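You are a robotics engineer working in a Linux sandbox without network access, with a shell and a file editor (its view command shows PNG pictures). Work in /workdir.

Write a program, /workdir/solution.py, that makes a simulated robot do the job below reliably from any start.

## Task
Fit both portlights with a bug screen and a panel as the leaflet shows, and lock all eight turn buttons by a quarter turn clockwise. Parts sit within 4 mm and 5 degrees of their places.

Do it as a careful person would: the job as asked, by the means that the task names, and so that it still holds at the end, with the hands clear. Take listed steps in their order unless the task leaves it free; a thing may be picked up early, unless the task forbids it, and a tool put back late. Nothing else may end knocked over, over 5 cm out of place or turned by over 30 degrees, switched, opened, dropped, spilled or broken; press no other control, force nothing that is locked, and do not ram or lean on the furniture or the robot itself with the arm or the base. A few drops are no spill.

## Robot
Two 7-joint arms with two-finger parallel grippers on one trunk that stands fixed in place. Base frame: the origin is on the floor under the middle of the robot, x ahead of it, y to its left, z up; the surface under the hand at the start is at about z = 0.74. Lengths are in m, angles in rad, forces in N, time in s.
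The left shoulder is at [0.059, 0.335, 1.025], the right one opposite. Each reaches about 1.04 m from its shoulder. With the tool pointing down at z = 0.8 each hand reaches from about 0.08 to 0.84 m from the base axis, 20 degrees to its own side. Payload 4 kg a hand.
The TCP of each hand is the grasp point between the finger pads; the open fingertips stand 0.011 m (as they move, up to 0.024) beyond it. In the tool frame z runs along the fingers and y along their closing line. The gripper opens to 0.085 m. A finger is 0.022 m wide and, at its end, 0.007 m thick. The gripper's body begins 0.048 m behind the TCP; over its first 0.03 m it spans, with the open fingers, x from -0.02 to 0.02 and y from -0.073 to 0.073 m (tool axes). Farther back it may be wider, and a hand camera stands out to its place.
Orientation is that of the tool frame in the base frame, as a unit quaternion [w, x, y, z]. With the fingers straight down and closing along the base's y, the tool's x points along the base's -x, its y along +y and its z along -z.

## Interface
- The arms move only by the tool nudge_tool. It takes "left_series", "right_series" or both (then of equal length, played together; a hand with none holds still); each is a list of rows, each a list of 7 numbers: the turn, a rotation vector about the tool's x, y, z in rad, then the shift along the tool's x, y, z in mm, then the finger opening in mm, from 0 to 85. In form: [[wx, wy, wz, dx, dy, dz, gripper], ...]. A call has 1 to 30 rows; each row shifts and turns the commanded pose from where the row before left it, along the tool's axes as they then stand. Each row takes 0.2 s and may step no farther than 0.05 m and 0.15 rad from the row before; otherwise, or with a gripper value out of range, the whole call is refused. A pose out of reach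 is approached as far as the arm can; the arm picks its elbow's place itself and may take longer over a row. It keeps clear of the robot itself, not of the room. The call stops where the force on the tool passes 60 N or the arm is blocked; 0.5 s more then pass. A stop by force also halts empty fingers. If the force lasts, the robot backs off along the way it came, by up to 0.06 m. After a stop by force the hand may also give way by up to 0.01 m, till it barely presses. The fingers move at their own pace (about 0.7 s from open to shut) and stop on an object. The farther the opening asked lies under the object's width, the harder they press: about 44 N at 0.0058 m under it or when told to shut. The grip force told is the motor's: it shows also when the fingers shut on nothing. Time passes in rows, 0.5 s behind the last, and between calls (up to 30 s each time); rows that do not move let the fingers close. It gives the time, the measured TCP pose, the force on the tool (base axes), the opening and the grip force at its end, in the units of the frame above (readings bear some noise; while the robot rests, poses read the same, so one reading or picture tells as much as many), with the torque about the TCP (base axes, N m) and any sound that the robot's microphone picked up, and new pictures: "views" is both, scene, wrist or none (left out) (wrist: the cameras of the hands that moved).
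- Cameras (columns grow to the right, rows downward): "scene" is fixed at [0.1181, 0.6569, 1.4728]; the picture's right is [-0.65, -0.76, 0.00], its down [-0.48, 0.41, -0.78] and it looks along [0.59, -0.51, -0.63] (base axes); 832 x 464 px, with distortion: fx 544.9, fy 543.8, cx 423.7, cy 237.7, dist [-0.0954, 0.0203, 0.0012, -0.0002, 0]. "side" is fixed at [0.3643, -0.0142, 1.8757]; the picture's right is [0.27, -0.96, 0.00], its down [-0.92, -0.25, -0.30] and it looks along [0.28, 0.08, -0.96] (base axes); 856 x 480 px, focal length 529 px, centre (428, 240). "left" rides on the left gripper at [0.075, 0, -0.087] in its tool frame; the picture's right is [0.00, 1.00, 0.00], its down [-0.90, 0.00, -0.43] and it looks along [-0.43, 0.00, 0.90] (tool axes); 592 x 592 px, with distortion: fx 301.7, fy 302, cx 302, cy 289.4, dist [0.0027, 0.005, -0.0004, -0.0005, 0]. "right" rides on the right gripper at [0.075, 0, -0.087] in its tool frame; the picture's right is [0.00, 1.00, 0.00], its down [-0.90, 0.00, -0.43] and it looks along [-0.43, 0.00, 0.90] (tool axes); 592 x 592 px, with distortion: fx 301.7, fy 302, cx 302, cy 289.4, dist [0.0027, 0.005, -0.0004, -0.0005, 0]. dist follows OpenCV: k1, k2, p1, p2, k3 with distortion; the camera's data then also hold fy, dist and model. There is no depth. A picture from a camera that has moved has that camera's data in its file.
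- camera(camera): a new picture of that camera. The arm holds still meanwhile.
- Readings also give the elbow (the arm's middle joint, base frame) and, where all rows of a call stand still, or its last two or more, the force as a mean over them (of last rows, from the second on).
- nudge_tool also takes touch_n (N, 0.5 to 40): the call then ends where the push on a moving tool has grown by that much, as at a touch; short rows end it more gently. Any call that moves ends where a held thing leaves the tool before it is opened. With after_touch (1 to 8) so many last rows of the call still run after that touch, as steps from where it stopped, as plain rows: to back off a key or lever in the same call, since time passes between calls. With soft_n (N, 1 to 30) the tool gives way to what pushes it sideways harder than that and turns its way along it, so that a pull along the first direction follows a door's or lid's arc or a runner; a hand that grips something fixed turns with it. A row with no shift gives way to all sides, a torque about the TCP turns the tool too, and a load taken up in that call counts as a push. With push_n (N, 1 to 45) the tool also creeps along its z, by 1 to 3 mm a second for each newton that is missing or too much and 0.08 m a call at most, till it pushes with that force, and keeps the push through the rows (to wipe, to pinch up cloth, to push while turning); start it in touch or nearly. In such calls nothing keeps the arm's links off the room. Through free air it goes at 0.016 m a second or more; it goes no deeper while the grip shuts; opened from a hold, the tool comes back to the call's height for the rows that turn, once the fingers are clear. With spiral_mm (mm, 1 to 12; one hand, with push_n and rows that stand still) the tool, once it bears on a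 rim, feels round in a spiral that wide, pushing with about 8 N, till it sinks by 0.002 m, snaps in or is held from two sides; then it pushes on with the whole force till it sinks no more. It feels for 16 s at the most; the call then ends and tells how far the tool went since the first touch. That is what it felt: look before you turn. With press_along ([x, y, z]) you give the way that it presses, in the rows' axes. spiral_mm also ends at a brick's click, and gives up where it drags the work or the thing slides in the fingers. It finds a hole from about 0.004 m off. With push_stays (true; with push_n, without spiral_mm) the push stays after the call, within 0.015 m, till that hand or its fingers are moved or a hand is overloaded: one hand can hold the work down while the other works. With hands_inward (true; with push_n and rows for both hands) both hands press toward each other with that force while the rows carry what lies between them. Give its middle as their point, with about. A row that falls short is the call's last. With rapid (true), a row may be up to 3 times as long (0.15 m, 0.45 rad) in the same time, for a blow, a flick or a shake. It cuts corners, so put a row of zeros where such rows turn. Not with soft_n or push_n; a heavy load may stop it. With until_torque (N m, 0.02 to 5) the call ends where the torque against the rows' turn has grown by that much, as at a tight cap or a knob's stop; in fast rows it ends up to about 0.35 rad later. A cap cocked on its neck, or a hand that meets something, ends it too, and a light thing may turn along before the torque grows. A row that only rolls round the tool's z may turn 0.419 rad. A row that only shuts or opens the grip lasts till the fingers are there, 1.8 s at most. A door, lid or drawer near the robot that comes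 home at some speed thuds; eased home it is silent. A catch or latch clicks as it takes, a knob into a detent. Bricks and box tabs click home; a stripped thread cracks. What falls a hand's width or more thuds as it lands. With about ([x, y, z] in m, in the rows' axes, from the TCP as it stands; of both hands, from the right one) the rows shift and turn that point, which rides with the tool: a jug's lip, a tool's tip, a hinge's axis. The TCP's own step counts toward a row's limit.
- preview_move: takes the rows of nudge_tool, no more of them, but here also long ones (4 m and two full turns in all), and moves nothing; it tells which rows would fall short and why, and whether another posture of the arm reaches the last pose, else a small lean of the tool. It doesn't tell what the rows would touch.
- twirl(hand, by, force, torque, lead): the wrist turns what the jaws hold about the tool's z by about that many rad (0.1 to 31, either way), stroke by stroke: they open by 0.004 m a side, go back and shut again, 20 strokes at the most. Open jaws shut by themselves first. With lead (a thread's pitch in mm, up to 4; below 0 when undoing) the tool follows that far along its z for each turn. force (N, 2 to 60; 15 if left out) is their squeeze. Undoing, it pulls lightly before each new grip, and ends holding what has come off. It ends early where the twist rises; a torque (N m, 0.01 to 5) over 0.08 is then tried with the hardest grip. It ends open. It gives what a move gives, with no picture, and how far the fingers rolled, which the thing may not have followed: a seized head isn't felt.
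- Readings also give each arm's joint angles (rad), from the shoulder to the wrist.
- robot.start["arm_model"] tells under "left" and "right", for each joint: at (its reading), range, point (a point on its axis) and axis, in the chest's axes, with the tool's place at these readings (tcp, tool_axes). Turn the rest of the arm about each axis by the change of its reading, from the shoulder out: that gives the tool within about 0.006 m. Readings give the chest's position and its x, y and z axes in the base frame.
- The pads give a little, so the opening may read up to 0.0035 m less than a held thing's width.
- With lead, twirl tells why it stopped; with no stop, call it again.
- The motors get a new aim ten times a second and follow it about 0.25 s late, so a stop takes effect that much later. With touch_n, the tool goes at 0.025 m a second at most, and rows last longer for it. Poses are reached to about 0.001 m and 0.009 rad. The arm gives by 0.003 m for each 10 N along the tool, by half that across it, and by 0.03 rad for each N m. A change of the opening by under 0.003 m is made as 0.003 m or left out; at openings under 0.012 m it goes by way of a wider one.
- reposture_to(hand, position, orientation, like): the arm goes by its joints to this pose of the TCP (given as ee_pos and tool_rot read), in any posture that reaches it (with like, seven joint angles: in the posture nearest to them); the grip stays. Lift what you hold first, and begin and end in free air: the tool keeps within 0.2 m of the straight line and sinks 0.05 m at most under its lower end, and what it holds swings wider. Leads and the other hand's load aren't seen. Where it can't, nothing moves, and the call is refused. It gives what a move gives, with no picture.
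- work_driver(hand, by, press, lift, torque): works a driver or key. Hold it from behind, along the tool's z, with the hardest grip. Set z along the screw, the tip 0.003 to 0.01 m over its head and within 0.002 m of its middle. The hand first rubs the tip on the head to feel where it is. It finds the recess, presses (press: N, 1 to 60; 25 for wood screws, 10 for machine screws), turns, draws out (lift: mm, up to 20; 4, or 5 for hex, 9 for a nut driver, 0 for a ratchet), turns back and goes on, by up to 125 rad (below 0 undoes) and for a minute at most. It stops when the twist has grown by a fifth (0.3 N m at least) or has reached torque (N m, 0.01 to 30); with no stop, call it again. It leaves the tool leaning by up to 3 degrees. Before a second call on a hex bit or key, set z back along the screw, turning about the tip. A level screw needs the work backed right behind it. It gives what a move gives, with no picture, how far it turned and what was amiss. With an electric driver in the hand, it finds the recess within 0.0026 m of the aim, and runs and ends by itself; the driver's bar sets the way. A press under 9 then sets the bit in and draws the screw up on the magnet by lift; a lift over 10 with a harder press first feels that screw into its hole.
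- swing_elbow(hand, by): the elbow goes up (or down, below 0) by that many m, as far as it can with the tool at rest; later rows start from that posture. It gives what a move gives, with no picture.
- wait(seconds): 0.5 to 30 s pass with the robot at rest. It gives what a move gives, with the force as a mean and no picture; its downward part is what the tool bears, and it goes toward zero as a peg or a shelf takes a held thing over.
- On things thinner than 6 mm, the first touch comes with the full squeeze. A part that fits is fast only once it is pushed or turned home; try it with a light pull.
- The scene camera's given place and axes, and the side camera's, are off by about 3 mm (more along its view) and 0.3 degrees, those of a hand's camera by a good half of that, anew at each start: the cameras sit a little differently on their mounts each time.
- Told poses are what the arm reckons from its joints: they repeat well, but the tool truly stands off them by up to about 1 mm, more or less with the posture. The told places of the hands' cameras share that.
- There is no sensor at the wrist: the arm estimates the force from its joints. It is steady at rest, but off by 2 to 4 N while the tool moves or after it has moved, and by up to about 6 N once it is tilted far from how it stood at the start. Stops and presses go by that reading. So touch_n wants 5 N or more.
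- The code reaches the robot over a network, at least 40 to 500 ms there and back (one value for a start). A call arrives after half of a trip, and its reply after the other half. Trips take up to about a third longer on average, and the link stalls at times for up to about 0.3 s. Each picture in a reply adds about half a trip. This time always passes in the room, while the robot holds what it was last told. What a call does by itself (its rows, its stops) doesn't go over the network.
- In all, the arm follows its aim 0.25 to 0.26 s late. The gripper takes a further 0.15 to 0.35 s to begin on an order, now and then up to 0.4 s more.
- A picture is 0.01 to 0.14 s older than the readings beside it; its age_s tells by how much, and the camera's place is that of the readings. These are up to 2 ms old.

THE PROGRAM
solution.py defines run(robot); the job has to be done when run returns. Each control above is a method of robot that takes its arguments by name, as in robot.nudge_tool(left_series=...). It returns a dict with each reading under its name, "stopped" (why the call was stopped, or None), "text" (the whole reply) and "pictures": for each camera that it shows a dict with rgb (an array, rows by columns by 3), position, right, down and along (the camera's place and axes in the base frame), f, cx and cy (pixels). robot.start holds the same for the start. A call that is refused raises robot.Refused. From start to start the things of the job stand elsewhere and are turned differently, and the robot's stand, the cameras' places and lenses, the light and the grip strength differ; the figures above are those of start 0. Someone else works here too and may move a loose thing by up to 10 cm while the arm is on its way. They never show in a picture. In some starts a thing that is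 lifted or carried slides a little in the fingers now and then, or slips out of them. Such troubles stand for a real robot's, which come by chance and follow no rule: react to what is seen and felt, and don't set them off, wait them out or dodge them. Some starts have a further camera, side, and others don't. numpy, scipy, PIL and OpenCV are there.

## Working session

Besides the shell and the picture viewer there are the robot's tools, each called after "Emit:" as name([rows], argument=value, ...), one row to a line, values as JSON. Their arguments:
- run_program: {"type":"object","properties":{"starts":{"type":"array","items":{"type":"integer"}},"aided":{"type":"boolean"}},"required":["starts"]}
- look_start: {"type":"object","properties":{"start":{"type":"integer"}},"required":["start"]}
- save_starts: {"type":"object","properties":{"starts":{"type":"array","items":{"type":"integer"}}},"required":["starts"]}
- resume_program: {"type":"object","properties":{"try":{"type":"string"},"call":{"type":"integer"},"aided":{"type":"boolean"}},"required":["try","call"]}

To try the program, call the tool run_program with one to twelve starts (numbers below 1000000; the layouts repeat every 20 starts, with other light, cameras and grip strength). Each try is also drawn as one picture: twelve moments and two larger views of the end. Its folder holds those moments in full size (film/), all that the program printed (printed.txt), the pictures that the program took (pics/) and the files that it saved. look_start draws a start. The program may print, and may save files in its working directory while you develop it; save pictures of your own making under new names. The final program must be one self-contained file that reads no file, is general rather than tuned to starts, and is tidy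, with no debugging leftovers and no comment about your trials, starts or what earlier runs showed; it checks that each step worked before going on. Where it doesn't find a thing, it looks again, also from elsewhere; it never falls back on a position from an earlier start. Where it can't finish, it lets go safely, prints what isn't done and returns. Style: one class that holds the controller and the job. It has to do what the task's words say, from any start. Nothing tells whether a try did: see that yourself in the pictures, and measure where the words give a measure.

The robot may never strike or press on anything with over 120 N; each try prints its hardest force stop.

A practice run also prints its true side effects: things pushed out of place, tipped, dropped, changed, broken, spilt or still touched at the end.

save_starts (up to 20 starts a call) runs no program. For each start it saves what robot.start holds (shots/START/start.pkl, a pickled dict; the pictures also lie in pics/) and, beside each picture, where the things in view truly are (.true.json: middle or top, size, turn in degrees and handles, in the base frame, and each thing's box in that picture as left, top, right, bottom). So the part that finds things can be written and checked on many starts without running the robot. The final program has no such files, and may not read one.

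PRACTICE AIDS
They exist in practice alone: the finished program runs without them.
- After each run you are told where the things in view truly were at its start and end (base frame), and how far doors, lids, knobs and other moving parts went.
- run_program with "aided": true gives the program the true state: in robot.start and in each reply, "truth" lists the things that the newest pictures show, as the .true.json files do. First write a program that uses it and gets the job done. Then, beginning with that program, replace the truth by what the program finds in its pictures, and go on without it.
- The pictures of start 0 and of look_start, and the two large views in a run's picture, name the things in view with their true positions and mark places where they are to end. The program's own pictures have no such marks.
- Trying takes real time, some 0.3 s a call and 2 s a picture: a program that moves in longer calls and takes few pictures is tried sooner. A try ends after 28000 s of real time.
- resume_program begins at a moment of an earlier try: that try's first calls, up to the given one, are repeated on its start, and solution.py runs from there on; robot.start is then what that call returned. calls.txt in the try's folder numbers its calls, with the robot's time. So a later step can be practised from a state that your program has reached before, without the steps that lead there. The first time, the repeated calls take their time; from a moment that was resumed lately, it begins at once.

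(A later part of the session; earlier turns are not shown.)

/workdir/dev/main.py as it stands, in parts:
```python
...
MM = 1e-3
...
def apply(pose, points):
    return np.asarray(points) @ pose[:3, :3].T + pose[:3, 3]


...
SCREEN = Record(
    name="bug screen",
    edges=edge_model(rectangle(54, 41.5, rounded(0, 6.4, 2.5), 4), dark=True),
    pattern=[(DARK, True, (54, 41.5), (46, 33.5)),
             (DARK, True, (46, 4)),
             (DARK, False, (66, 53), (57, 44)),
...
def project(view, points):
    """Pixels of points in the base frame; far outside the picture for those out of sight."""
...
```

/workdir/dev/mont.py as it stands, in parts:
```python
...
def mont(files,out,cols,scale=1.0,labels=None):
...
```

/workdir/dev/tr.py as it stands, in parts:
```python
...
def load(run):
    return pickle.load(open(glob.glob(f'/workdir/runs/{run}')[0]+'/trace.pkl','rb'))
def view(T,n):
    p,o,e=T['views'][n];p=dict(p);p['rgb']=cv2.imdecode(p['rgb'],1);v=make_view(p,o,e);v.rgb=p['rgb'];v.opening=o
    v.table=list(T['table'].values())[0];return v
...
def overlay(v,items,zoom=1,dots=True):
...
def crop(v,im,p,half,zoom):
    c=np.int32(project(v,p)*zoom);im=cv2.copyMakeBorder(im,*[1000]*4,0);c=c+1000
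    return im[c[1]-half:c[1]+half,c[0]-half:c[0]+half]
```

Emit:
run_program(starts=[0,2,8,9])

```text
start 0: the program ran to its end; ended at 432 s after 180 calls; force stops 0; side effects: none; picture: runs/009_start0/film.png
truly, at the start (base frame, m): bug screen middle [0.872, 0.474, 0.75], turned 102.0 degrees; blue window panel middle [0.664, -0.331, 0.753], turned 45.0 degrees; bug screen middle [0.966, -0.261, 0.75], turned -133.0 degrees; beige shade panel middle [0.636, 0.433, 0.753], turned -91.0 degrees; sixth portlight turn button middle [0.599, -0.13, 0.782], turned to 0.0 degrees (shut 0.0, open 90.0); fifth portlight turn button middle [0.599, -0.03, 0.782], turned to 0.0 degrees (shut 0.0, open 90.0); eighth portlight turn button middle [0.721, -0.13, 0.782], turned to 0.0 degrees (shut 0.0, open 90.0); first portlight turn button middle [0.599, 0.27, 0.782], turned to 0.0 degrees (shut 0.0, open 90.0); second portlight turn button middle [0.599, 0.17, 0.782], turned to 0.0 degrees (shut 0.0, open 90.0); seventh portlight turn button middle [0.721, -0.03, 0.782], turned to 0.0 degrees (shut 0.0, open 90.0); third portlight turn button middle [0.721, 0.27, 0.782], turned to 0.0 degrees (shut 0.0, open 90.0); fourth portlight turn button middle [0.721, 0.17, 0.782], turned to 0.0 degrees (shut 0.0, open 90.0)
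truly, at the end (base frame, m): bug screen middle [0.661, -0.08, 0.757], turned 90.0 degrees; blue window panel middle [0.66, 0.22, 0.783], turned 90.0 degrees; bug screen middle [0.66, 0.221, 0.757], turned -90.0 degrees; beige shade panel middle [0.661, -0.08, 0.783], turned -90.0 degrees; white kit box left lid wing middle [0.608, -0.677, 0.741], turned to 0.0 degrees (shut 90.0, open 0.0); first portlight turn button middle [0.599, 0.27, 0.782], turned to 90.0 degrees (shut 0.0, open 90.0); white kit box lid flap middle [0.71, -0.596, 0.741], turned to 0.0 degrees (shut 90.0, open 0.0); white kit box left back ear middle [0.596, -0.771, 0.741], turned to 0.0 degrees (shut 90.0, open 0.0); white kit box lid middle [0.71, -0.68, 0.741], turned to 0.0 degrees (shut 90.0, open 0.0)
truly, parts that move: sixth portlight turn button turns from 0 (shut) to 90 (open) degrees: 0 at the start, 0 to 90 on the way, 90 at the end; fifth portlight turn button turns from 0 (shut) to 90 (open) degrees: 0 at the start, 0 to 90 on the way, 90 at the end; eighth portlight turn button turns from 0 (shut) to 90 (open) degrees: 0 at the start, 0 to 90 on the way, 90 at the end; first portlight turn button turns from 0 (shut) to 90 (open) degrees: 0 at the start, 0 to 90 on the way, 90 at the end; second portlight turn button turns from 0 (shut) to 90 (open) degrees: 0 at the start, 0 to 90 on the way, 90 at the end; seventh portlight turn button turns from 0 (shut) to 90 (open) degrees: 0 at the start, 0 to 90 on the way, 90 at the end; third portlight turn button turns from 0 (shut) to 90 (open) degrees: 0 at the start, 0 to 90 on the way, 90 at the end; fourth portlight turn button turns from 0 (shut) to 90 (open) degrees: 0 at the start, 0 to 90 on the way, 90 at the end
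Could not fit the blue window panel this time: the blue window panel is no longer where it was.
All done.

start 2: the program ran to its end; ended at 464 s after 180 calls; force stops 0; side effects: none; picture: runs/009_start2/film.png
truly, at the start (base frame, m): bug screen middle [0.852, 0.325, 0.75], turned 6.0 degrees; blue window panel middle [0.641, -0.423, 0.753], turned -162.0 degrees; bug screen middle [0.839, -0.418, 0.75], turned -106.0 degrees; beige shade panel middle [0.68, 0.312, 0.753], turned -76.0 degrees; sixth portlight turn button middle [0.599, -0.23, 0.782], turned to 0.0 degrees (shut 0.0, open 90.0); fifth portlight turn button middle [0.599, -0.13, 0.782], turned to 0.0 degrees (shut 0.0, open 90.0); eighth portlight turn button middle [0.721, -0.23, 0.782], turned to 0.0 degrees (shut 0.0, open 90.0); seventh portlight turn button middle [0.721, -0.13, 0.782], turned to 0.0 degrees (shut 0.0, open 90.0)
truly, at the end (base frame, m): bug screen middle [0.661, 0.12, 0.757], turned -90.0 degrees; blue window panel middle [0.659, 0.12, 0.783], turned -90.0 degrees; bug screen middle [0.659, -0.18, 0.757], turned -90.0 degrees; beige shade panel middle [0.659, -0.181, 0.783], turned -90.0 degrees; sixth portlight turn button middle [0.599, -0.23, 0.782], turned to 90.0 degrees (shut 0.0, open 90.0); white kit box left lid wing middle [0.607, -0.778, 0.741], turned to 0.0 degrees (shut 90.0, open 0.0)
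truly, parts that move: sixth portlight turn button turns from 0 (shut) to 90 (open) degrees: 0 at the start, 0 to 90 on the way, 90 at the end; fifth portlight turn button turns from 0 (shut) to 90 (open) degrees: 0 at the start, 0 to 90 on the way, 90 at the end; eighth portlight turn button turns from 0 (shut) to 90 (open) degrees: 0 at the start, 0 to 90 on the way, 90 at the end; seventh portlight turn button turns from 0 (shut) to 90 (open) degrees: 0 at the start, 0 to 90 on the way, 90 at the end; first portlight turn button turns from 0 (shut) to 90 (open) degrees: 0 at the start, 0 to 90 on the way, 90 at the end; third portlight turn button turns from 0 (shut) to 90 (open) degrees: 0 at the start, 0 to 90 on the way, 90 at the end; second portlight turn button turns from 0 (shut) to 90 (open) degrees: 0 at the start, 0 to 90 on the way, 90 at the end; fourth portlight turn button turns from 0 (shut) to 90 (open) degrees: 0 at the start, 0 to 90 on the way, 90 at the end
All done.

start 8: the program ran to its end; ended at 1073 s after 490 calls; force stops 0; side effects: none; picture: runs/009_start8/film.png
truly, at the start (base frame, m): bug screen middle [0.953, 0.325, 0.75], turned -79.0 degrees; blue window panel middle [0.618, -0.291, 0.753], turned -85.0 degrees; bug screen middle [0.799, -0.328, 0.75], turned 78.0 degrees; beige shade panel middle [0.657, 0.436, 0.753], turned -83.0 degrees; second portlight turn button middle [0.599, 0.17, 0.782], turned to 0.0 degrees (shut 0.0, open 90.0); sixth portlight turn button middle [0.599, -0.13, 0.782], turned to 0.0 degrees (shut 0.0, open 90.0); first portlight turn button middle [0.599, 0.27, 0.782], turned to 0.0 degrees (shut 0.0, open 90.0); fifth portlight turn button middle [0.599, -0.03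, 0.782], turned to 0.0 degrees (shut 0.0, open 90.0); eighth portlight turn button middle [0.721, -0.13, 0.782], turned to 0.0 degrees (shut 0.0, open 90.0); fourth portlight turn button middle [0.721, 0.17, 0.782], turned to 0.0 degrees (shut 0.0, open 90.0); seventh portlight turn button middle [0.721, -0.03, 0.782], turned to 0.0 degrees (shut 0.0, open 90.0); third portlight turn button middle [0.721, 0.27, 0.782], turned to 0.0 degrees (shut 0.0, open 90.0)
truly, at the end (base frame, m): bug screen middle [0.659, 0.221, 0.757], turned -90.0 degrees; blue window panel middle [0.66, 0.219, 0.783], turned -90.0 degrees; bug screen middle [0.661, -0.087, 0.769], turned 90.0 degrees; beige shade panel middle [0.661, -0.085, 0.802], turned -90.0 degrees; white kit box left lid wing middle [0.607, -0.678, 0.741], turned to 0.0 degrees (shut 90.0, open 0.0); first portlight turn button middle [0.599, 0.27, 0.782], turned to 90.0 degrees (shut 0.0, open 90.0); white kit box lid flap middle [0.71, -0.596, 0.741], turned to 0.0 degrees (shut 90.0, open 0.0); white kit box left back ear middle [0.596, -0.771, 0.741], turned to 0.0 degrees (shut 90.0, open 0.0)
truly, parts that move: second portlight turn button turns from 0 (shut) to 90 (open) degrees: 0 at the start, 0 to 90 on the way, 90 at the end; sixth portlight turn button turns from 0 (shut) to 90 (open) degrees: 0 at the start, 0 to 0.2 on the way, 0.1 at the end; first portlight turn button turns from 0 (shut) to 90 (open) degrees: 0 at the start, 0 to 90 on the way, 90 at the end; fifth portlight turn button turns from 0 (shut) to 90 (open) degrees: 0 at the start, 0 to 0.2 on the way, 0.1 at the end; eighth portlight turn button turns from 0 (shut) to 90 (open) degrees: 0 at the start, 0 to 0.2 on the way, 0 at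 the end; fourth portlight turn button turns from 0 (shut) to 90 (open) degrees: 0 at the start, 0 to 90 on the way, 90 at the end; seventh portlight turn button turns from 0 (shut) to 90 (open) degrees: 0 at the start, 0 to 0.3 on the way, 0 at the end; third portlight turn button turns from 0 (shut) to 90 (open) degrees: 0 at the start, 0 to 90 on the way, 90 at the end
Could not fit the right bug screen this time: the right hand did not arrive (out of reach).
Could not fit the right bug screen this time: the fingers did not shut on the handle.
Could not fit the right bug screen this time: the fingers did not shut on the handle.
Could not fit the right bug screen this time: the fingers did not shut on the handle.
Could not fit the right bug screen this time: the fingers did not shut on the handle.
Could not fit the beige shade panel this time: the beige shade panel does not go down into its place.
Could not fit the beige shade panel this time: the beige shade panel does not go down into its place.
Could not fit the beige shade panel this time: the beige shade panel does not go down into its place.
Could not fit the beige shade panel this time: the beige shade panel does not go down into its place.
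Could not fit the beige shade panel this time: the beige shade panel does not go down into its place.
Could not fit the beige shade panel this time: the beige shade panel does not go down into its place.
Could not fit the beige shade panel this time: the beige shade panel does not go down into its place.
Could not fit the beige shade panel this time: the beige shade panel does not go down into its place.
Not done: fit the beige shade panel; lock right button 1; lock right button 2; lock right button 3; lock right

start 9: the program ran to its end; ended at 384 s after 179 calls; force stops 0; side effects: none; picture: runs/009_start9/film.png
truly, at the start (base frame, m): bug screen middle [0.914, 0.126, 0.75], turned 46.0 degrees; blue window panel middle [0.638, -0.509, 0.753], turned -97.0 degrees; bug screen middle [0.805, -0.508, 0.75], turned 179.0 degrees; beige shade panel middle [0.629, 0.201, 0.753], turned -83.0 degrees; sixth portlight turn button middle [0.599, -0.33, 0.782], turned to 0.0 degrees (shut 0.0, open 90.0); fifth portlight turn button middle [0.599, -0.23, 0.782], turned to 0.0 degrees (shut 0.0, open 90.0); first portlight turn button middle [0.599, 0.07, 0.782], turned to 0.0 degrees (shut 0.0, open 90.0); second portlight turn button middle [0.599, -0.03, 0.782], turned to 0.0 degrees (shut 0.0, open 90.0); eighth portlight turn button middle [0.721, -0.33, 0.782], turned to 0.0 degrees (shut 0.0, open 90.0); third portlight turn button middle [0.721, 0.07, 0.782], turned to 0.0 degrees (shut 0.0, open 90.0); seventh portlight turn button middle [0.721, -0.23, 0.782], turned to 0.0 degrees (shut 0.0, open 90.0); fourth portlight turn button middle [0.721, -0.03, 0.782], turned to 0.0 degrees (shut 0.0, open 90.0)
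truly, at the end (base frame, m): bug screen middle [0.661, 0.019, 0.757], turned 90.0 degrees; blue window panel middle [0.66, 0.02, 0.783], turned -90.0 degrees; bug screen middle [0.661, -0.279, 0.757], turned -90.0 degrees; beige shade panel middle [0.659, -0.28, 0.783], turned -90.0 degrees; sixth portlight turn button middle [0.599, -0.33, 0.782], turned to 90.0 degrees (shut 0.0, open 90.0); fifth portlight turn button middle [0.599, -0.23, 0.782], turned to 90.0 degrees (shut 0.0, open 90.0); eighth portlight turn button middle [0.721, -0.33, 0.782], turned to 90.0 degrees (shut 0.0, open 90.0)
truly, parts that move: sixth portlight turn button turns from 0 (shut) to 90 (open) degrees: 0 at the start, 0 to 90 on the way, 90 at the end; fifth portlight turn button turns from 0 (shut) to 90 (open) degrees: 0 at the start, 0 to 90 on the way, 90 at the end; first portlight turn button turns from 0 (shut) to 90 (open) degrees: 0 at the start, 0 to 90 on the way, 90 at the end; second portlight turn button turns from 0 (shut) to 90 (open) degrees: 0 at the start, 0 to 90 on the way, 90 at the end; eighth portlight turn button turns from 0 (shut) to 90 (open) degrees: 0 at the start, 0 to 90 on the way, 90 at the end; third portlight turn button turns from 0 (shut) to 90 (open) degrees: 0 at the start, 0 to 90 on the way, 90 at the end; seventh portlight turn button turns from 0 (shut) to 90 (open) degrees: 0 at the start, 0 to 90 on the way, 90 at the end; fourth portlight turn button turns from 0 (shut) to 90 (open) degrees: 0 at the start, 0 to 90 on the way, 90 at the end
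All done.
```

```bash
cd /workdir/dev; L=../runs/009_start8/log.txt; n=$(grep -n "right bug screen" $L | head -1 | cut -d: -f1); sed -n "$n,$((n+62))p" $L | sed 's/ q \[[^]]*\]//' | cut -c1-200
```

```text
attempt t=166 ['fit the right bug screen', 'bug screen', 'right']
  send l 20  t=172 (540.4 329.8 1080.0 | 179.7 -34.6 0.1) F [-0.8, -0.3, -0.2] w 0.0851  
  send r 7  t=175 (539.1 -331.4 1079.6 | 179.9 -34.6 -0.2) F [-0.3, 0.4, 0.5] w 0.0851  
    detect v25 bug screen ['(800.6 -325.1 739.4 | 0.1 0.0 77.8)', '(658.2 219.6 769.2 | -1.3 0.8 90.0)']
  send l 7  t=182 (448.8 530.3 1081.1 | -179.8 -22.8 26.1) F [-0.4, 0.9, 1.6] w 0.0851  
  preview every row is in reach
  PLAN right cost 1.0 lean 0.30 heading -12 36 (659.8 -81.6 746.5 | 0.0 0.0 90.0) slew -0
  send r 8  t=185 (786.5 -321.0 890.9 | -179.8 -16.7 -12.1) F [0.5, 0.4, 1.3] w 0.0851  
    fit_lying v27 bug s 1.00 (799.1 -325.7 739.4 | -0.0 -0.0 77.5) d [-0.1 -0.  -0.2 -0.9  1.3 -0. ]
pick_up t=186 ['bug screen']
  send r 3  t=188 (794.6 -325.4 802.8 | -179.9 -17.2 -12.7) F [0.1, 1.1, -0.7] w 0.0663  
    fit_lying v28 bug s 1.00 (799.3 -325.9 739.4 | -0.0 -0.0 77.6) d [-0.   0.   0.1 -0.1 -0.2  0. ]
  send r 8 {'touch_n': 9} t=192 (794.2 -325.1 772.2 | 179.9 -17.2 -12.6) F [0.1, 0.1, 0.2] w 0.0663  
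  send r 2  t=194 (794.2 -325.0 773.0 | 179.9 -17.2 -12.6) F [0.0, 0.1, 0.2] w 0.036  
put_down t=194 ['bug screen']
  send r 5  t=196 (794.3 -325.4 844.1 | 179.9 -17.2 -12.6) F [0.8, 1.2, -1.0] w 0.036  
    fit_freely v29 bug s 1.00 (800.0 -323.7 810.4 | -0.3 -0.1 77.6) d [-0.2 -0.2  0.2  3.  -0.1  0.8]
  send r 16  t=201 (653.2 -84.6 843.1 | 179.6 -16.7 0.1) F [0.7, -0.2, -0.5] w 0.036  
line_up t=201 ['right', 'bug screen']
    fit_freely v30 bug s 0.83 (660.4 -84.8 813.0 | 0.5 -9.7 90.1) d [ 0.2 -9.8 -0.  -2.7 -2.5  1.9]
    fit_edges v30 edges 0.64 (659.9 67.2 769.5 | -0.0 0.0 90.0) d [-0.   0.  -0.  -1.2 -0.1 -0.4]
  send r 7  t=205 (653.6 -77.2 806.1 | 169.4 -17.1 3.2) F [0.2, 0.9, -0.4] w 0.036  
    fit_freely v31 bug s 0.98 (660.8 -78.3 777.5 | -0.8 7.9 89.8) d [-0.7  7.8 -0.4  4.1  0.3  1.4]
    fit_edges v31 edges 0.56 (659.8 68.1 769.4 | -0.0 -0.0 90.0) d [-0.  -0.  -0.  -0.3 -0.1 -0.6]
  send r 6  t=209 (652.4 -85.0 804.5 | 178.1 -16.7 1.0) F [0.2, 0.3, -0.7] w 0.036  
    fit_freely v32 bug s 0.98 (660.6 -81.2 776.5 | 0.3 0.8 90.1) d [ 0.5  1.2 -0.1  0.7 -1.   1.2]
    fit_edges v32 edges 0.93 (659.5 71.7 769.7 | 0.0 -0.0 90.1) d [ 0.  -0.   0.   3.3  0.2 -0.3]
  send r 1  t=212 (652.1 -82.7 803.9 | 178.6 -16.9 0.8) F [0.5, -0.7, -0.1] w 0.036  
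    fit_freely v33 bug s 0.88 (660.5 -83.0 775.4 | 1.1 -9.8 90.3) d [  0.8 -10.1   0.2  -4.7  -0.9  -0.6]
    fit_edges v33 edges 0.89 (659.7 71.4 769.8 | 0.0 -0.0 90.1) d [ 0.  -0.   0.   3.   0.1 -0.2]
  send r 7  t=216 (652.7 -75.2 803.6 | 168.6 -18.2 3.2) F [5.0, -0.2, 1.1] w 0.036  
    fit_freely v34 bug s 0.89 (660.6 -78.7 774.8 | -1.3 4.2 89.8) d [-0.5  4.4  0.2  1.9  1.9 -1.1]
    fit_edges v34 edges 0.54 (659.4 67.2 770.5 | -0.0 0.0 90.0) d [-0.   0.  -0.  -1.2  0.3  0.5]
  send r 22 {'touch_n': 7} t=221 (653.2 -74.2 788.2 | 168.4 -17.9 3.3) F [1.2, 0.2, 1.4] w 0.036  stopped in row 16 (right hand): the force on the tool changed by as mu
  send r 2  t=222 (652.9 -74.5 802.9 | 168.4 -18.4 3.3) F [6.8, 2.3, -1.7] w 0.036  
line_up t=222 ['right', 'bug screen']
    fit_freely v35 bug s 0.99 (660.4 -76.9 772.8 | 0.0 9.7 89.6) d [ 1.6  5.2 -0.2  1.4  0.6 -1.4]
    fit_edges v35 edges 0.51 (659.4 68.1 769.9 | 0.0 0.0 90.0) d [ 0.   0.   0.  -0.3  0.3 -0. ]
  send r 7  t=226 (649.6 -83.7 806.4 | 178.6 -18.4 0.5) F [0.5, 0.6, 0.0] w 0.036  
    fit_freely v36 bug s 0.86 (660.1 -77.9 778.0 | -0.8 11.1 89.4) d [-1.2 11.3 -0.5  3.2 -3.   1.9]
    fit_edges v36 edges 0.90 (659.6 71.5 769.5 | 0.0 -0.0 90.1) d [ 0.  -0.   0.   3.1  0.1 -0.5]
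  send r 8  t=230 (651.4 -89.8 809.8 | -170.3 -17.9 -2.6) F [-0.2, 0.0, 8.7] w 0.036  
PRINT Could not fit the right bug screen this time: the right hand did not arrive (out of reach).
let_go t=230 ['left']
let_go t=230 ['right']
  send r 18 {'touch_n': 7} t=232 (650.9 -89.7 807.4 | -169.7 -17.8 -2.7) F [0.7, 1.3, 2.9] w 0.0363  stopped in row 5 (right hand): the force on the tool changed by as muc
  send r 2  t=234 (649.7 -90.6 806.4 | -169.7 -17.4 -2.6) F [0.2, 1.0, 0.2] w 0.0521  
  send r 5  t=236 (650.1 -91.2 880.5 | -169.7 -17.4 -2.6) F [1.5, 0.1, 0.3] w 0.0521  
attempt t=236 ['fit the right bug screen', 'bug screen', 'right']
  send l 7  t=239 (540.0 330.5 1080.2 | 180.0 -34.6 0.1) F [-0.9, 0.8, 0.3] w 0.0851  
  send r 10  t=242 (541.0 -330.3 1079.2 | -179.6 -34.3 0.0) F [0.6, 0.5, 0.2] w 0.0851  
    detect v37 bug screen ['(651.5 -94.5 790.6 | -1.7 1.2 89.7)', '(658.3 218.8 768.6 | -1.3 1.1 89.9)']
  send l 7  t=249 (450.6 530.5 1080.5 | -179.9 -22.9 25.7) F [-1.5, 0.5, 1.6] w 0.0851  
  preview every row is in reach
  PLAN right cost 0.3 lean 0.20 heading 90 14 (659.8 -81.6 746.5 | 0.0 0.0 90.0) slew 0
  send r 18  t=254 (649.1 -103.0 942.9 | 178.4 -10.2 90.0) F [1.3, 0.8, 0.3] w 0.0851  
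    fit_lying v39 bug s 0.98 (654.5 -80.6 786.3 | 0.5 -1.8 90.1) d [ 2.2 -3.   0.4 14.  -2.8 -4. ]
  preview every row is in reach
  PLAN right cost 0.3 lean 0.20 heading 90 14 (659.8 -81.6 746.5 | 0.0 0.0 90.0) slew 0
  send r 1  t=258 (655.1 -91.8 938.9 | -179.7 -13.0 90.0) F [0.5, -0.3, 0.3] w 0.0851  
    fit_edges v40 edges 0.58 (660.7 -79.7 746.8 | -0.0 -0.1 90.0) d [-0.  -0.1 -0.   1.9 -0.8  0.4]
    fit_lying v40 bug s 0.98 (655.2 -80.4 787.1 | 0.8 -2.1 90.2) d [ 0.3 -0.3  0.   0.3 -0.6  0.7]
pick_up t=259 ['bug screen']
```

```bash
cd /workdir/dev && cat mont.py; cat > t13.py <<'EOF'
from tr import *
T=load('009_start8')
ims=[]
for n in (29,30,31,32,33,35):
    f=[f for f in T['fits'] if f[0]==n and f[1]=='fit_freely'][0]
    v=view(T,n);im=overlay(v,[(SCREEN,f[4][1])],1.5)
    ims.append(crop(v,im,f[4][1][:3,3],250,1.5))
mont(ims,'m1.png',3,0.9)
EOF
python t13.py
```

```text
import sys,cv2,numpy as np,os
def mont(files,out,cols,scale=1.0,labels=None):
    ims=[cv2.imread(f) if isinstance(f,str) else f for f in files]
    ims=[cv2.resize(i,None,fx=scale,fy=scale,interpolation=cv2.INTER_AREA if scale<1 else cv2.INTER_CUBIC) for i in ims]
    h=max(i.shape[0] for i in ims);w=max(i.shape[1] for i in ims)
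    rows=(len(ims)+cols-1)//cols
    M=np.zeros((rows*h,cols*w,3),np.uint8)
    for k,i in enumerate(ims):
        if i.ndim==2: i=cv2.cvtColor(i,cv2.COLOR_GRAY2BGR)
        r,c=divmod(k,cols);M[r*h:r*h+i.shape[0],c*w:c*w+i.shape[1]]=i
        if labels: cv2.putText(M,str(labels[k]),(c*w+4,r*h+18),0,0.6,(0,255,255),2)
    cv2.imwrite(out,M)
```

View /workdir/dev/m1.png

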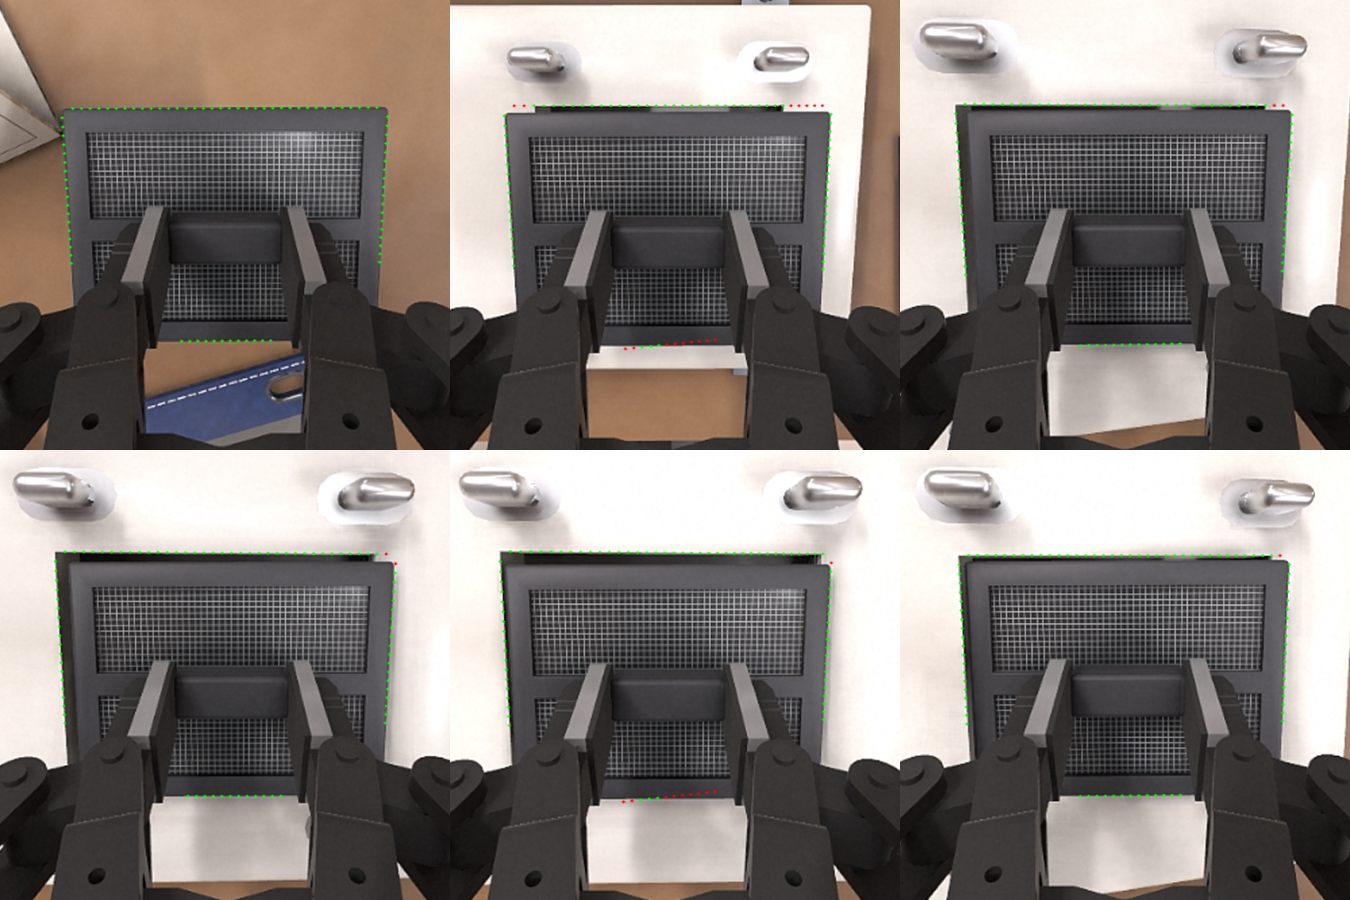

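```bash
cd /workdir/dev && for s in 0 2 9; do echo start $s; grep -E "fit_freely|PLAN.*slew|PRINT|left the" ../runs/009_start$s/log.txt | sed 's/ q \[[^]]*\]//; s/fit_freely//' | cut -c1-130; done
```

```text
start 0
  PLAN right cost 7.5 lean 0.80 heading 27 14 (660.1 220.1 746.6 | 0.0 0.0 90.1) slew -20
     v12 bug s 0.99 (968.5 -260.2 809.8 | -0.6 0.1 26.4) d [-0.8  0.2 -0.8  2.1 -0.5 -0.7]
     v13 bug s 0.90 (661.1 219.1 810.3 | 0.4 0.1 90.1) d [ 0.3  0.2  0.3 -0.5 -0.3  0.9]
     v14 bug s 0.99 (661.0 219.3 776.1 | -0.4 -0.5 90.1) d [-0.2 -0.5 -0.1 -0.3 -0.2  0.2]
     v15 bug s 1.00 (660.3 220.0 775.5 | 0.2 0.1 90.1) d [ 0.  -0.1  0.2  0.1  0.2  0. ]
  PLAN left cost 1.9 lean 0.50 heading 12 36 (660.6 -79.9 746.6 | 0.0 0.0 90.1) slew 0
     v21 bug s 1.00 (871.9 475.1 806.9 | -1.0 0.7 101.9) d [-1.1  0.5  0.1  0.6  0.3 -2.5]
     v22 bug s 1.00 (661.1 -80.8 805.0 | 2.2 -1.3 90.1) d [ 2.3 -1.2 -0.1 -0.4  0.6 -4.2]
     v23 bug s 1.00 (659.5 -79.5 776.3 | 0.1 -0.3 90.2) d [-0.2 -0.2  0.   0.1 -0.1  0.5]
  PLAN right cost 2.3 lean 0.60 heading -45 14 (660.1 220.1 770.1 | 0.0 0.0 90.1) slew 0
PRINT Could not fit the blue window panel this time: the blue window panel is no longer where it was.
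  PLAN right cost 2.3 lean 0.60 heading -45 14 (660.1 220.1 770.1 | 0.0 0.0 90.1) slew 0
     v33 blue  1.00 (660.0 -429.1 810.3 | 0.2 0.0 44.5) d [ 0.2  0.  -0.   0.7  0.2  0.1]
     v34 blue  1.00 (661.9 219.7 810.8 | -0.1 -0.0 89.8) d [-0.2  0.1 -0.  -0.3 -0.4 -0. ]
     v35 blue  1.00 (660.7 220.3 795.0 | -0.2 -0.0 89.8) d [-0.  -0.  -0.  -0.1  0.2  0.1]
  PLAN left cost 0.4 lean 0.30 heading -0 14 (660.6 -79.9 770.1 | 0.0 0.0 90.1) slew -0
     v41 beige 0.98 (635.8 434.1 810.3 | -0.2 -0.3 89.5) d [-0.2 -0.3  0.1  0.1  0.2  0.7]
     v42 beige 0.99 (661.4 -79.3 809.7 | -0.3 -0.1 90.0) d [-0.  -0.1 -0.   0.1 -0.  -0.2]
     v43 beige 0.99 (660.5 -80.1 795.1 | 0.4 -0.0 90.0) d [-0.   0.1  0.  -0.1 -0.1 -0. ]
     v44 beige 0.99 (660.0 -79.5 794.4 | -0.3 -0.1 90.5) d [ 0.  -0.   0.   0.1  0.  -0.1]
PRINT All done.
start 2
  PLAN left cost 0.6 lean 0.40 heading 6 14 (660.4 119.5 746.4 | 0.0 0.0 -90.1) slew 0
     v12 bug s 0.99 (851.7 324.6 810.0 | -0.4 0.1 5.8) d [-0.5  0.   0.1  0.1 -0.2 -0.4]
     v13 bug s 0.91 (659.4 119.7 810.1 | 0.5 -0.4 -90.3) d [ 0.4 -0.1 -0.1 -0.   0.6  0.7]
     v14 bug s 1.00 (661.4 119.5 776.6 | 0.0 -0.0 -90.3) d [-0.1 -0.1  0.1  0.3  0.1  0.1]
     v15 bug s 1.00 (659.8 119.4 775.9 | 2.5 -0.1 -89.7) d [ 2.4 -0.1  0.2 -0.1 -0.5  0.2]
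     v16 bug s 1.00 (660.1 119.2 776.1 | -2.0 0.4 -90.3) d [-1.8  0.1 -0.2  0.1  0.5 -0.1]
     v17 bug s 1.00 (660.6 119.6 775.6 | 2.0 -0.1 -89.7) d [ 2.2 -0.2  0.1  0.2 -0.5  0.2]
  PLAN right cost 1.3 lean 0.40 heading -16 36 (659.7 -180.5 746.4 | 0.0 0.0 89.9) slew -0
     v23 bug s 1.00 (838.9 -418.7 810.6 | -0.0 0.5 73.9) d [ 0.2  0.7 -0.2 -0.1 -0.4  0.6]
     v24 bug s 1.00 (660.3 -180.1 810.7 | 0.3 -0.1 89.8) d [ 0.1 -0.  -0.1  0.1 -0.3  0.7]
     v25 bug s 1.00 (660.3 -181.6 776.9 | 0.7 0.2 89.9) d [ 0.4  0.3  0.1 -0.1 -0.3  0.2]
     v26 bug s 1.00 (660.5 -180.6 776.1 | 0.6 0.3 89.7) d [ 0.6 -0.  -0.1  0.1 -0.5  0.1]
  PLAN right cost 0.3 lean 0.20 heading 90 14 (659.7 -180.5 746.4 | 0.0 0.0 89.9) slew 0
  PLAN right cost 0.6 lean 0.40 heading -72 14 (660.4 119.5 769.9 | 0.0 0.0 89.9) slew -0
     v33 blue  1.00 (639.5 -424.8 810.2 | 0.3 0.2 17.9) d [ 0.1  0.3 -0.  -0.5 -0.7  0.2]
     v34 blue  0.99 (661.8 120.5 803.6 | 0.4 -0.6 90.2) d [ 0.2 -0.4  0.3  0.8  0.4 -5.6]
     v35 blue  1.00 (660.9 119.6 796.0 | -0.2 -0.1 89.8) d [-0.1 -0.2 -0.   0.1 -0.   0.1]
     v36 blue  0.99 (659.7 119.0 795.7 | 0.2 0.2 89.8) d [-0.   0.1  0.   0.1  0.1 -0.1]
  PLAN left cost 2.1 lean 0.60 heading -76 24 (659.7 -180.5 769.9 | 0.0 0.0 89.9) slew 0
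     v42 beige 0.99 (680.5 311.6 810.5 | -0.0 -0.1 103.9) d [-0.1 -0.2  0.1  0.4 -0.2 -0.3]
     v43 beige 0.99 (660.5 -180.8 807.6 | 0.0 -0.3 90.0) d [ 0.  -0.  -0.  -0.5 -0.2  0.1]
     v44 beige 0.99 (660.3 -180.4 795.3 | -0.2 0.0 89.9) d [ 0.   0.1 -0.1  0.6  0.   0. ]
     v45 beige 0.98 (659.9 -180.8 794.9 | 0.2 0.3 89.9) d [-0.1 -0.   0.1 -0.2  0.1 -0.1]
PRINT All done.
start 9
  PLAN left cost 7.3 lean 0.70 heading -44 36 (660.2 19.4 746.5 | 0.0 0.0 90.0) slew -0
     v12 bug s 0.99 (914.4 126.8 810.8 | -0.0 -0.5 46.2) d [-0.1 -0.5  0.2 -0.   0.   0. ]
     v13 bug s 0.93 (659.0 20.4 809.1 | 0.0 0.2 89.5) d [-0.1  0.5 -0.2  0.6 -0.2  0.4]
     v14 bug s 1.00 (660.5 19.2 776.7 | -0.0 0.0 90.0) d [-0.2 -0.1  0.  -0.3  0.4  0.3]
     v15 bug s 1.00 (660.0 19.7 776.3 | -0.0 0.0 90.0) d [-0.   0.   0.   0.1  0.   0.1]
  PLAN right cost 0.5 lean 0.30 heading -1 14 (660.0 -280.6 746.5 | 0.0 0.0 90.0) slew -0
     v21 bug s 1.00 (804.6 -508.6 809.3 | 0.1 -0.0 -1.5) d [-0.  -0.1 -0.2 -0.1 -0.7 -0.1]
     v22 bug s 0.95 (659.0 -280.7 811.2 | -0.3 -0.2 89.9) d [-0.6 -0.2 -0.1 -0.4  1.1  0.4]
     v23 bug s 1.00 (659.6 -281.0 775.8 | -0.6 -0.0 89.9) d [-0.3  0.1 -0.1 -0.1 -0.1  0.3]
  PLAN right cost 0.3 lean 0.20 heading -7 14 (660.2 19.4 770.0 | 0.0 0.0 90.0) slew 0
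     v29 blue  0.91 (638.4 -510.9 811.8 | -0.1 0.1 82.7) d [ 0.1  0.1 -0.2 -0.9 -0.1  0.6]
     v30 blue  0.97 (658.3 19.7 808.5 | 0.1 0.1 90.0) d [ 0.  -0.1 -0.   0.4  0.2  0.3]
     v31 blue  0.97 (660.1 20.3 794.5 | 0.1 0.2 90.0) d [-0.   0.  -0.   0.3 -0.4 -0.1]
     v32 blue  0.97 (659.8 19.4 795.4 | 0.1 0.2 90.0) d [0.  0.  0.  0.2 0.1 0.3]
  PLAN right cost 1.3 lean 0.40 heading 7 14 (660.0 -280.6 770.0 | 0.0 0.0 90.0) slew -0
     v38 beige 1.00 (630.0 201.2 811.9 | 0.1 0.2 96.3) d [ 0.1  0.4 -0.1 -0.6  0.3  0.6]
     v39 beige 1.00 (659.1 -280.9 809.6 | 0.1 -0.1 89.7) d [ 0.1 -0.  -0.   0.4  0.6 -0. ]
     v40 beige 1.00 (660.9 -280.6 795.5 | -0.2 0.1 90.2) d [-0.1 -0.1 -0.1 -0.2 -0.6  0.6]
     v41 beige 1.00 (659.7 -280.0 795.1 | 0.2 -0.1 89.6) d [-0.   0.1 -0.  -0.2  0.1 -0.3]
     v42 beige 1.00 (660.8 -280.5 795.0 | -0.2 0.1 90.1) d [ 0.  -0.1 -0.   0.1  0.  -0.2]
     v43 beige 1.00 (659.6 -281.0 794.4 | 0.1 -0.1 89.8) d [-0.   0.1  0.  -0.1  0.1  0. ]
PRINT All done.
```

```bash
cd /workdir/dev && cat > t14.py <<'EOF'
from tr import *
ims=[]
for run,n in (('009_start8',29),('009_start2',12),('009_start9',21),('009_start0',11)):
    T=load(run)
    f=[f for f in T['fits'] if f[0]==n][0]
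    v=view(T,n);p=f[4][1]
    X,Y=np.meshgrid(np.arange(-60,60,0.2),np.arange(-48,48,0.2))
    px=project(v,apply(p,np.dstack([X,Y,np.full_like(X,6.4)])*MM))
    im=cv2.remap(v.rgb[...,::-1].copy(),px.astype(np.float32),None,cv2.INTER_CUBIC)
    im=np.uint8(np.clip((im/255.)**0.7*330,0,255))
    for x in(-46,46,-54,54): im[::12,int((x+60)*5)]=(0,0,255)
    for y in(-33.5,33.5,-4,4,-41.5,41.5): im[int((y+48)*5),::12]=(0,0,255)
    ims.append(im)
mont(ims,'m1.png',2,1)
EOF
python t14.py
```

```text
(no output)
```

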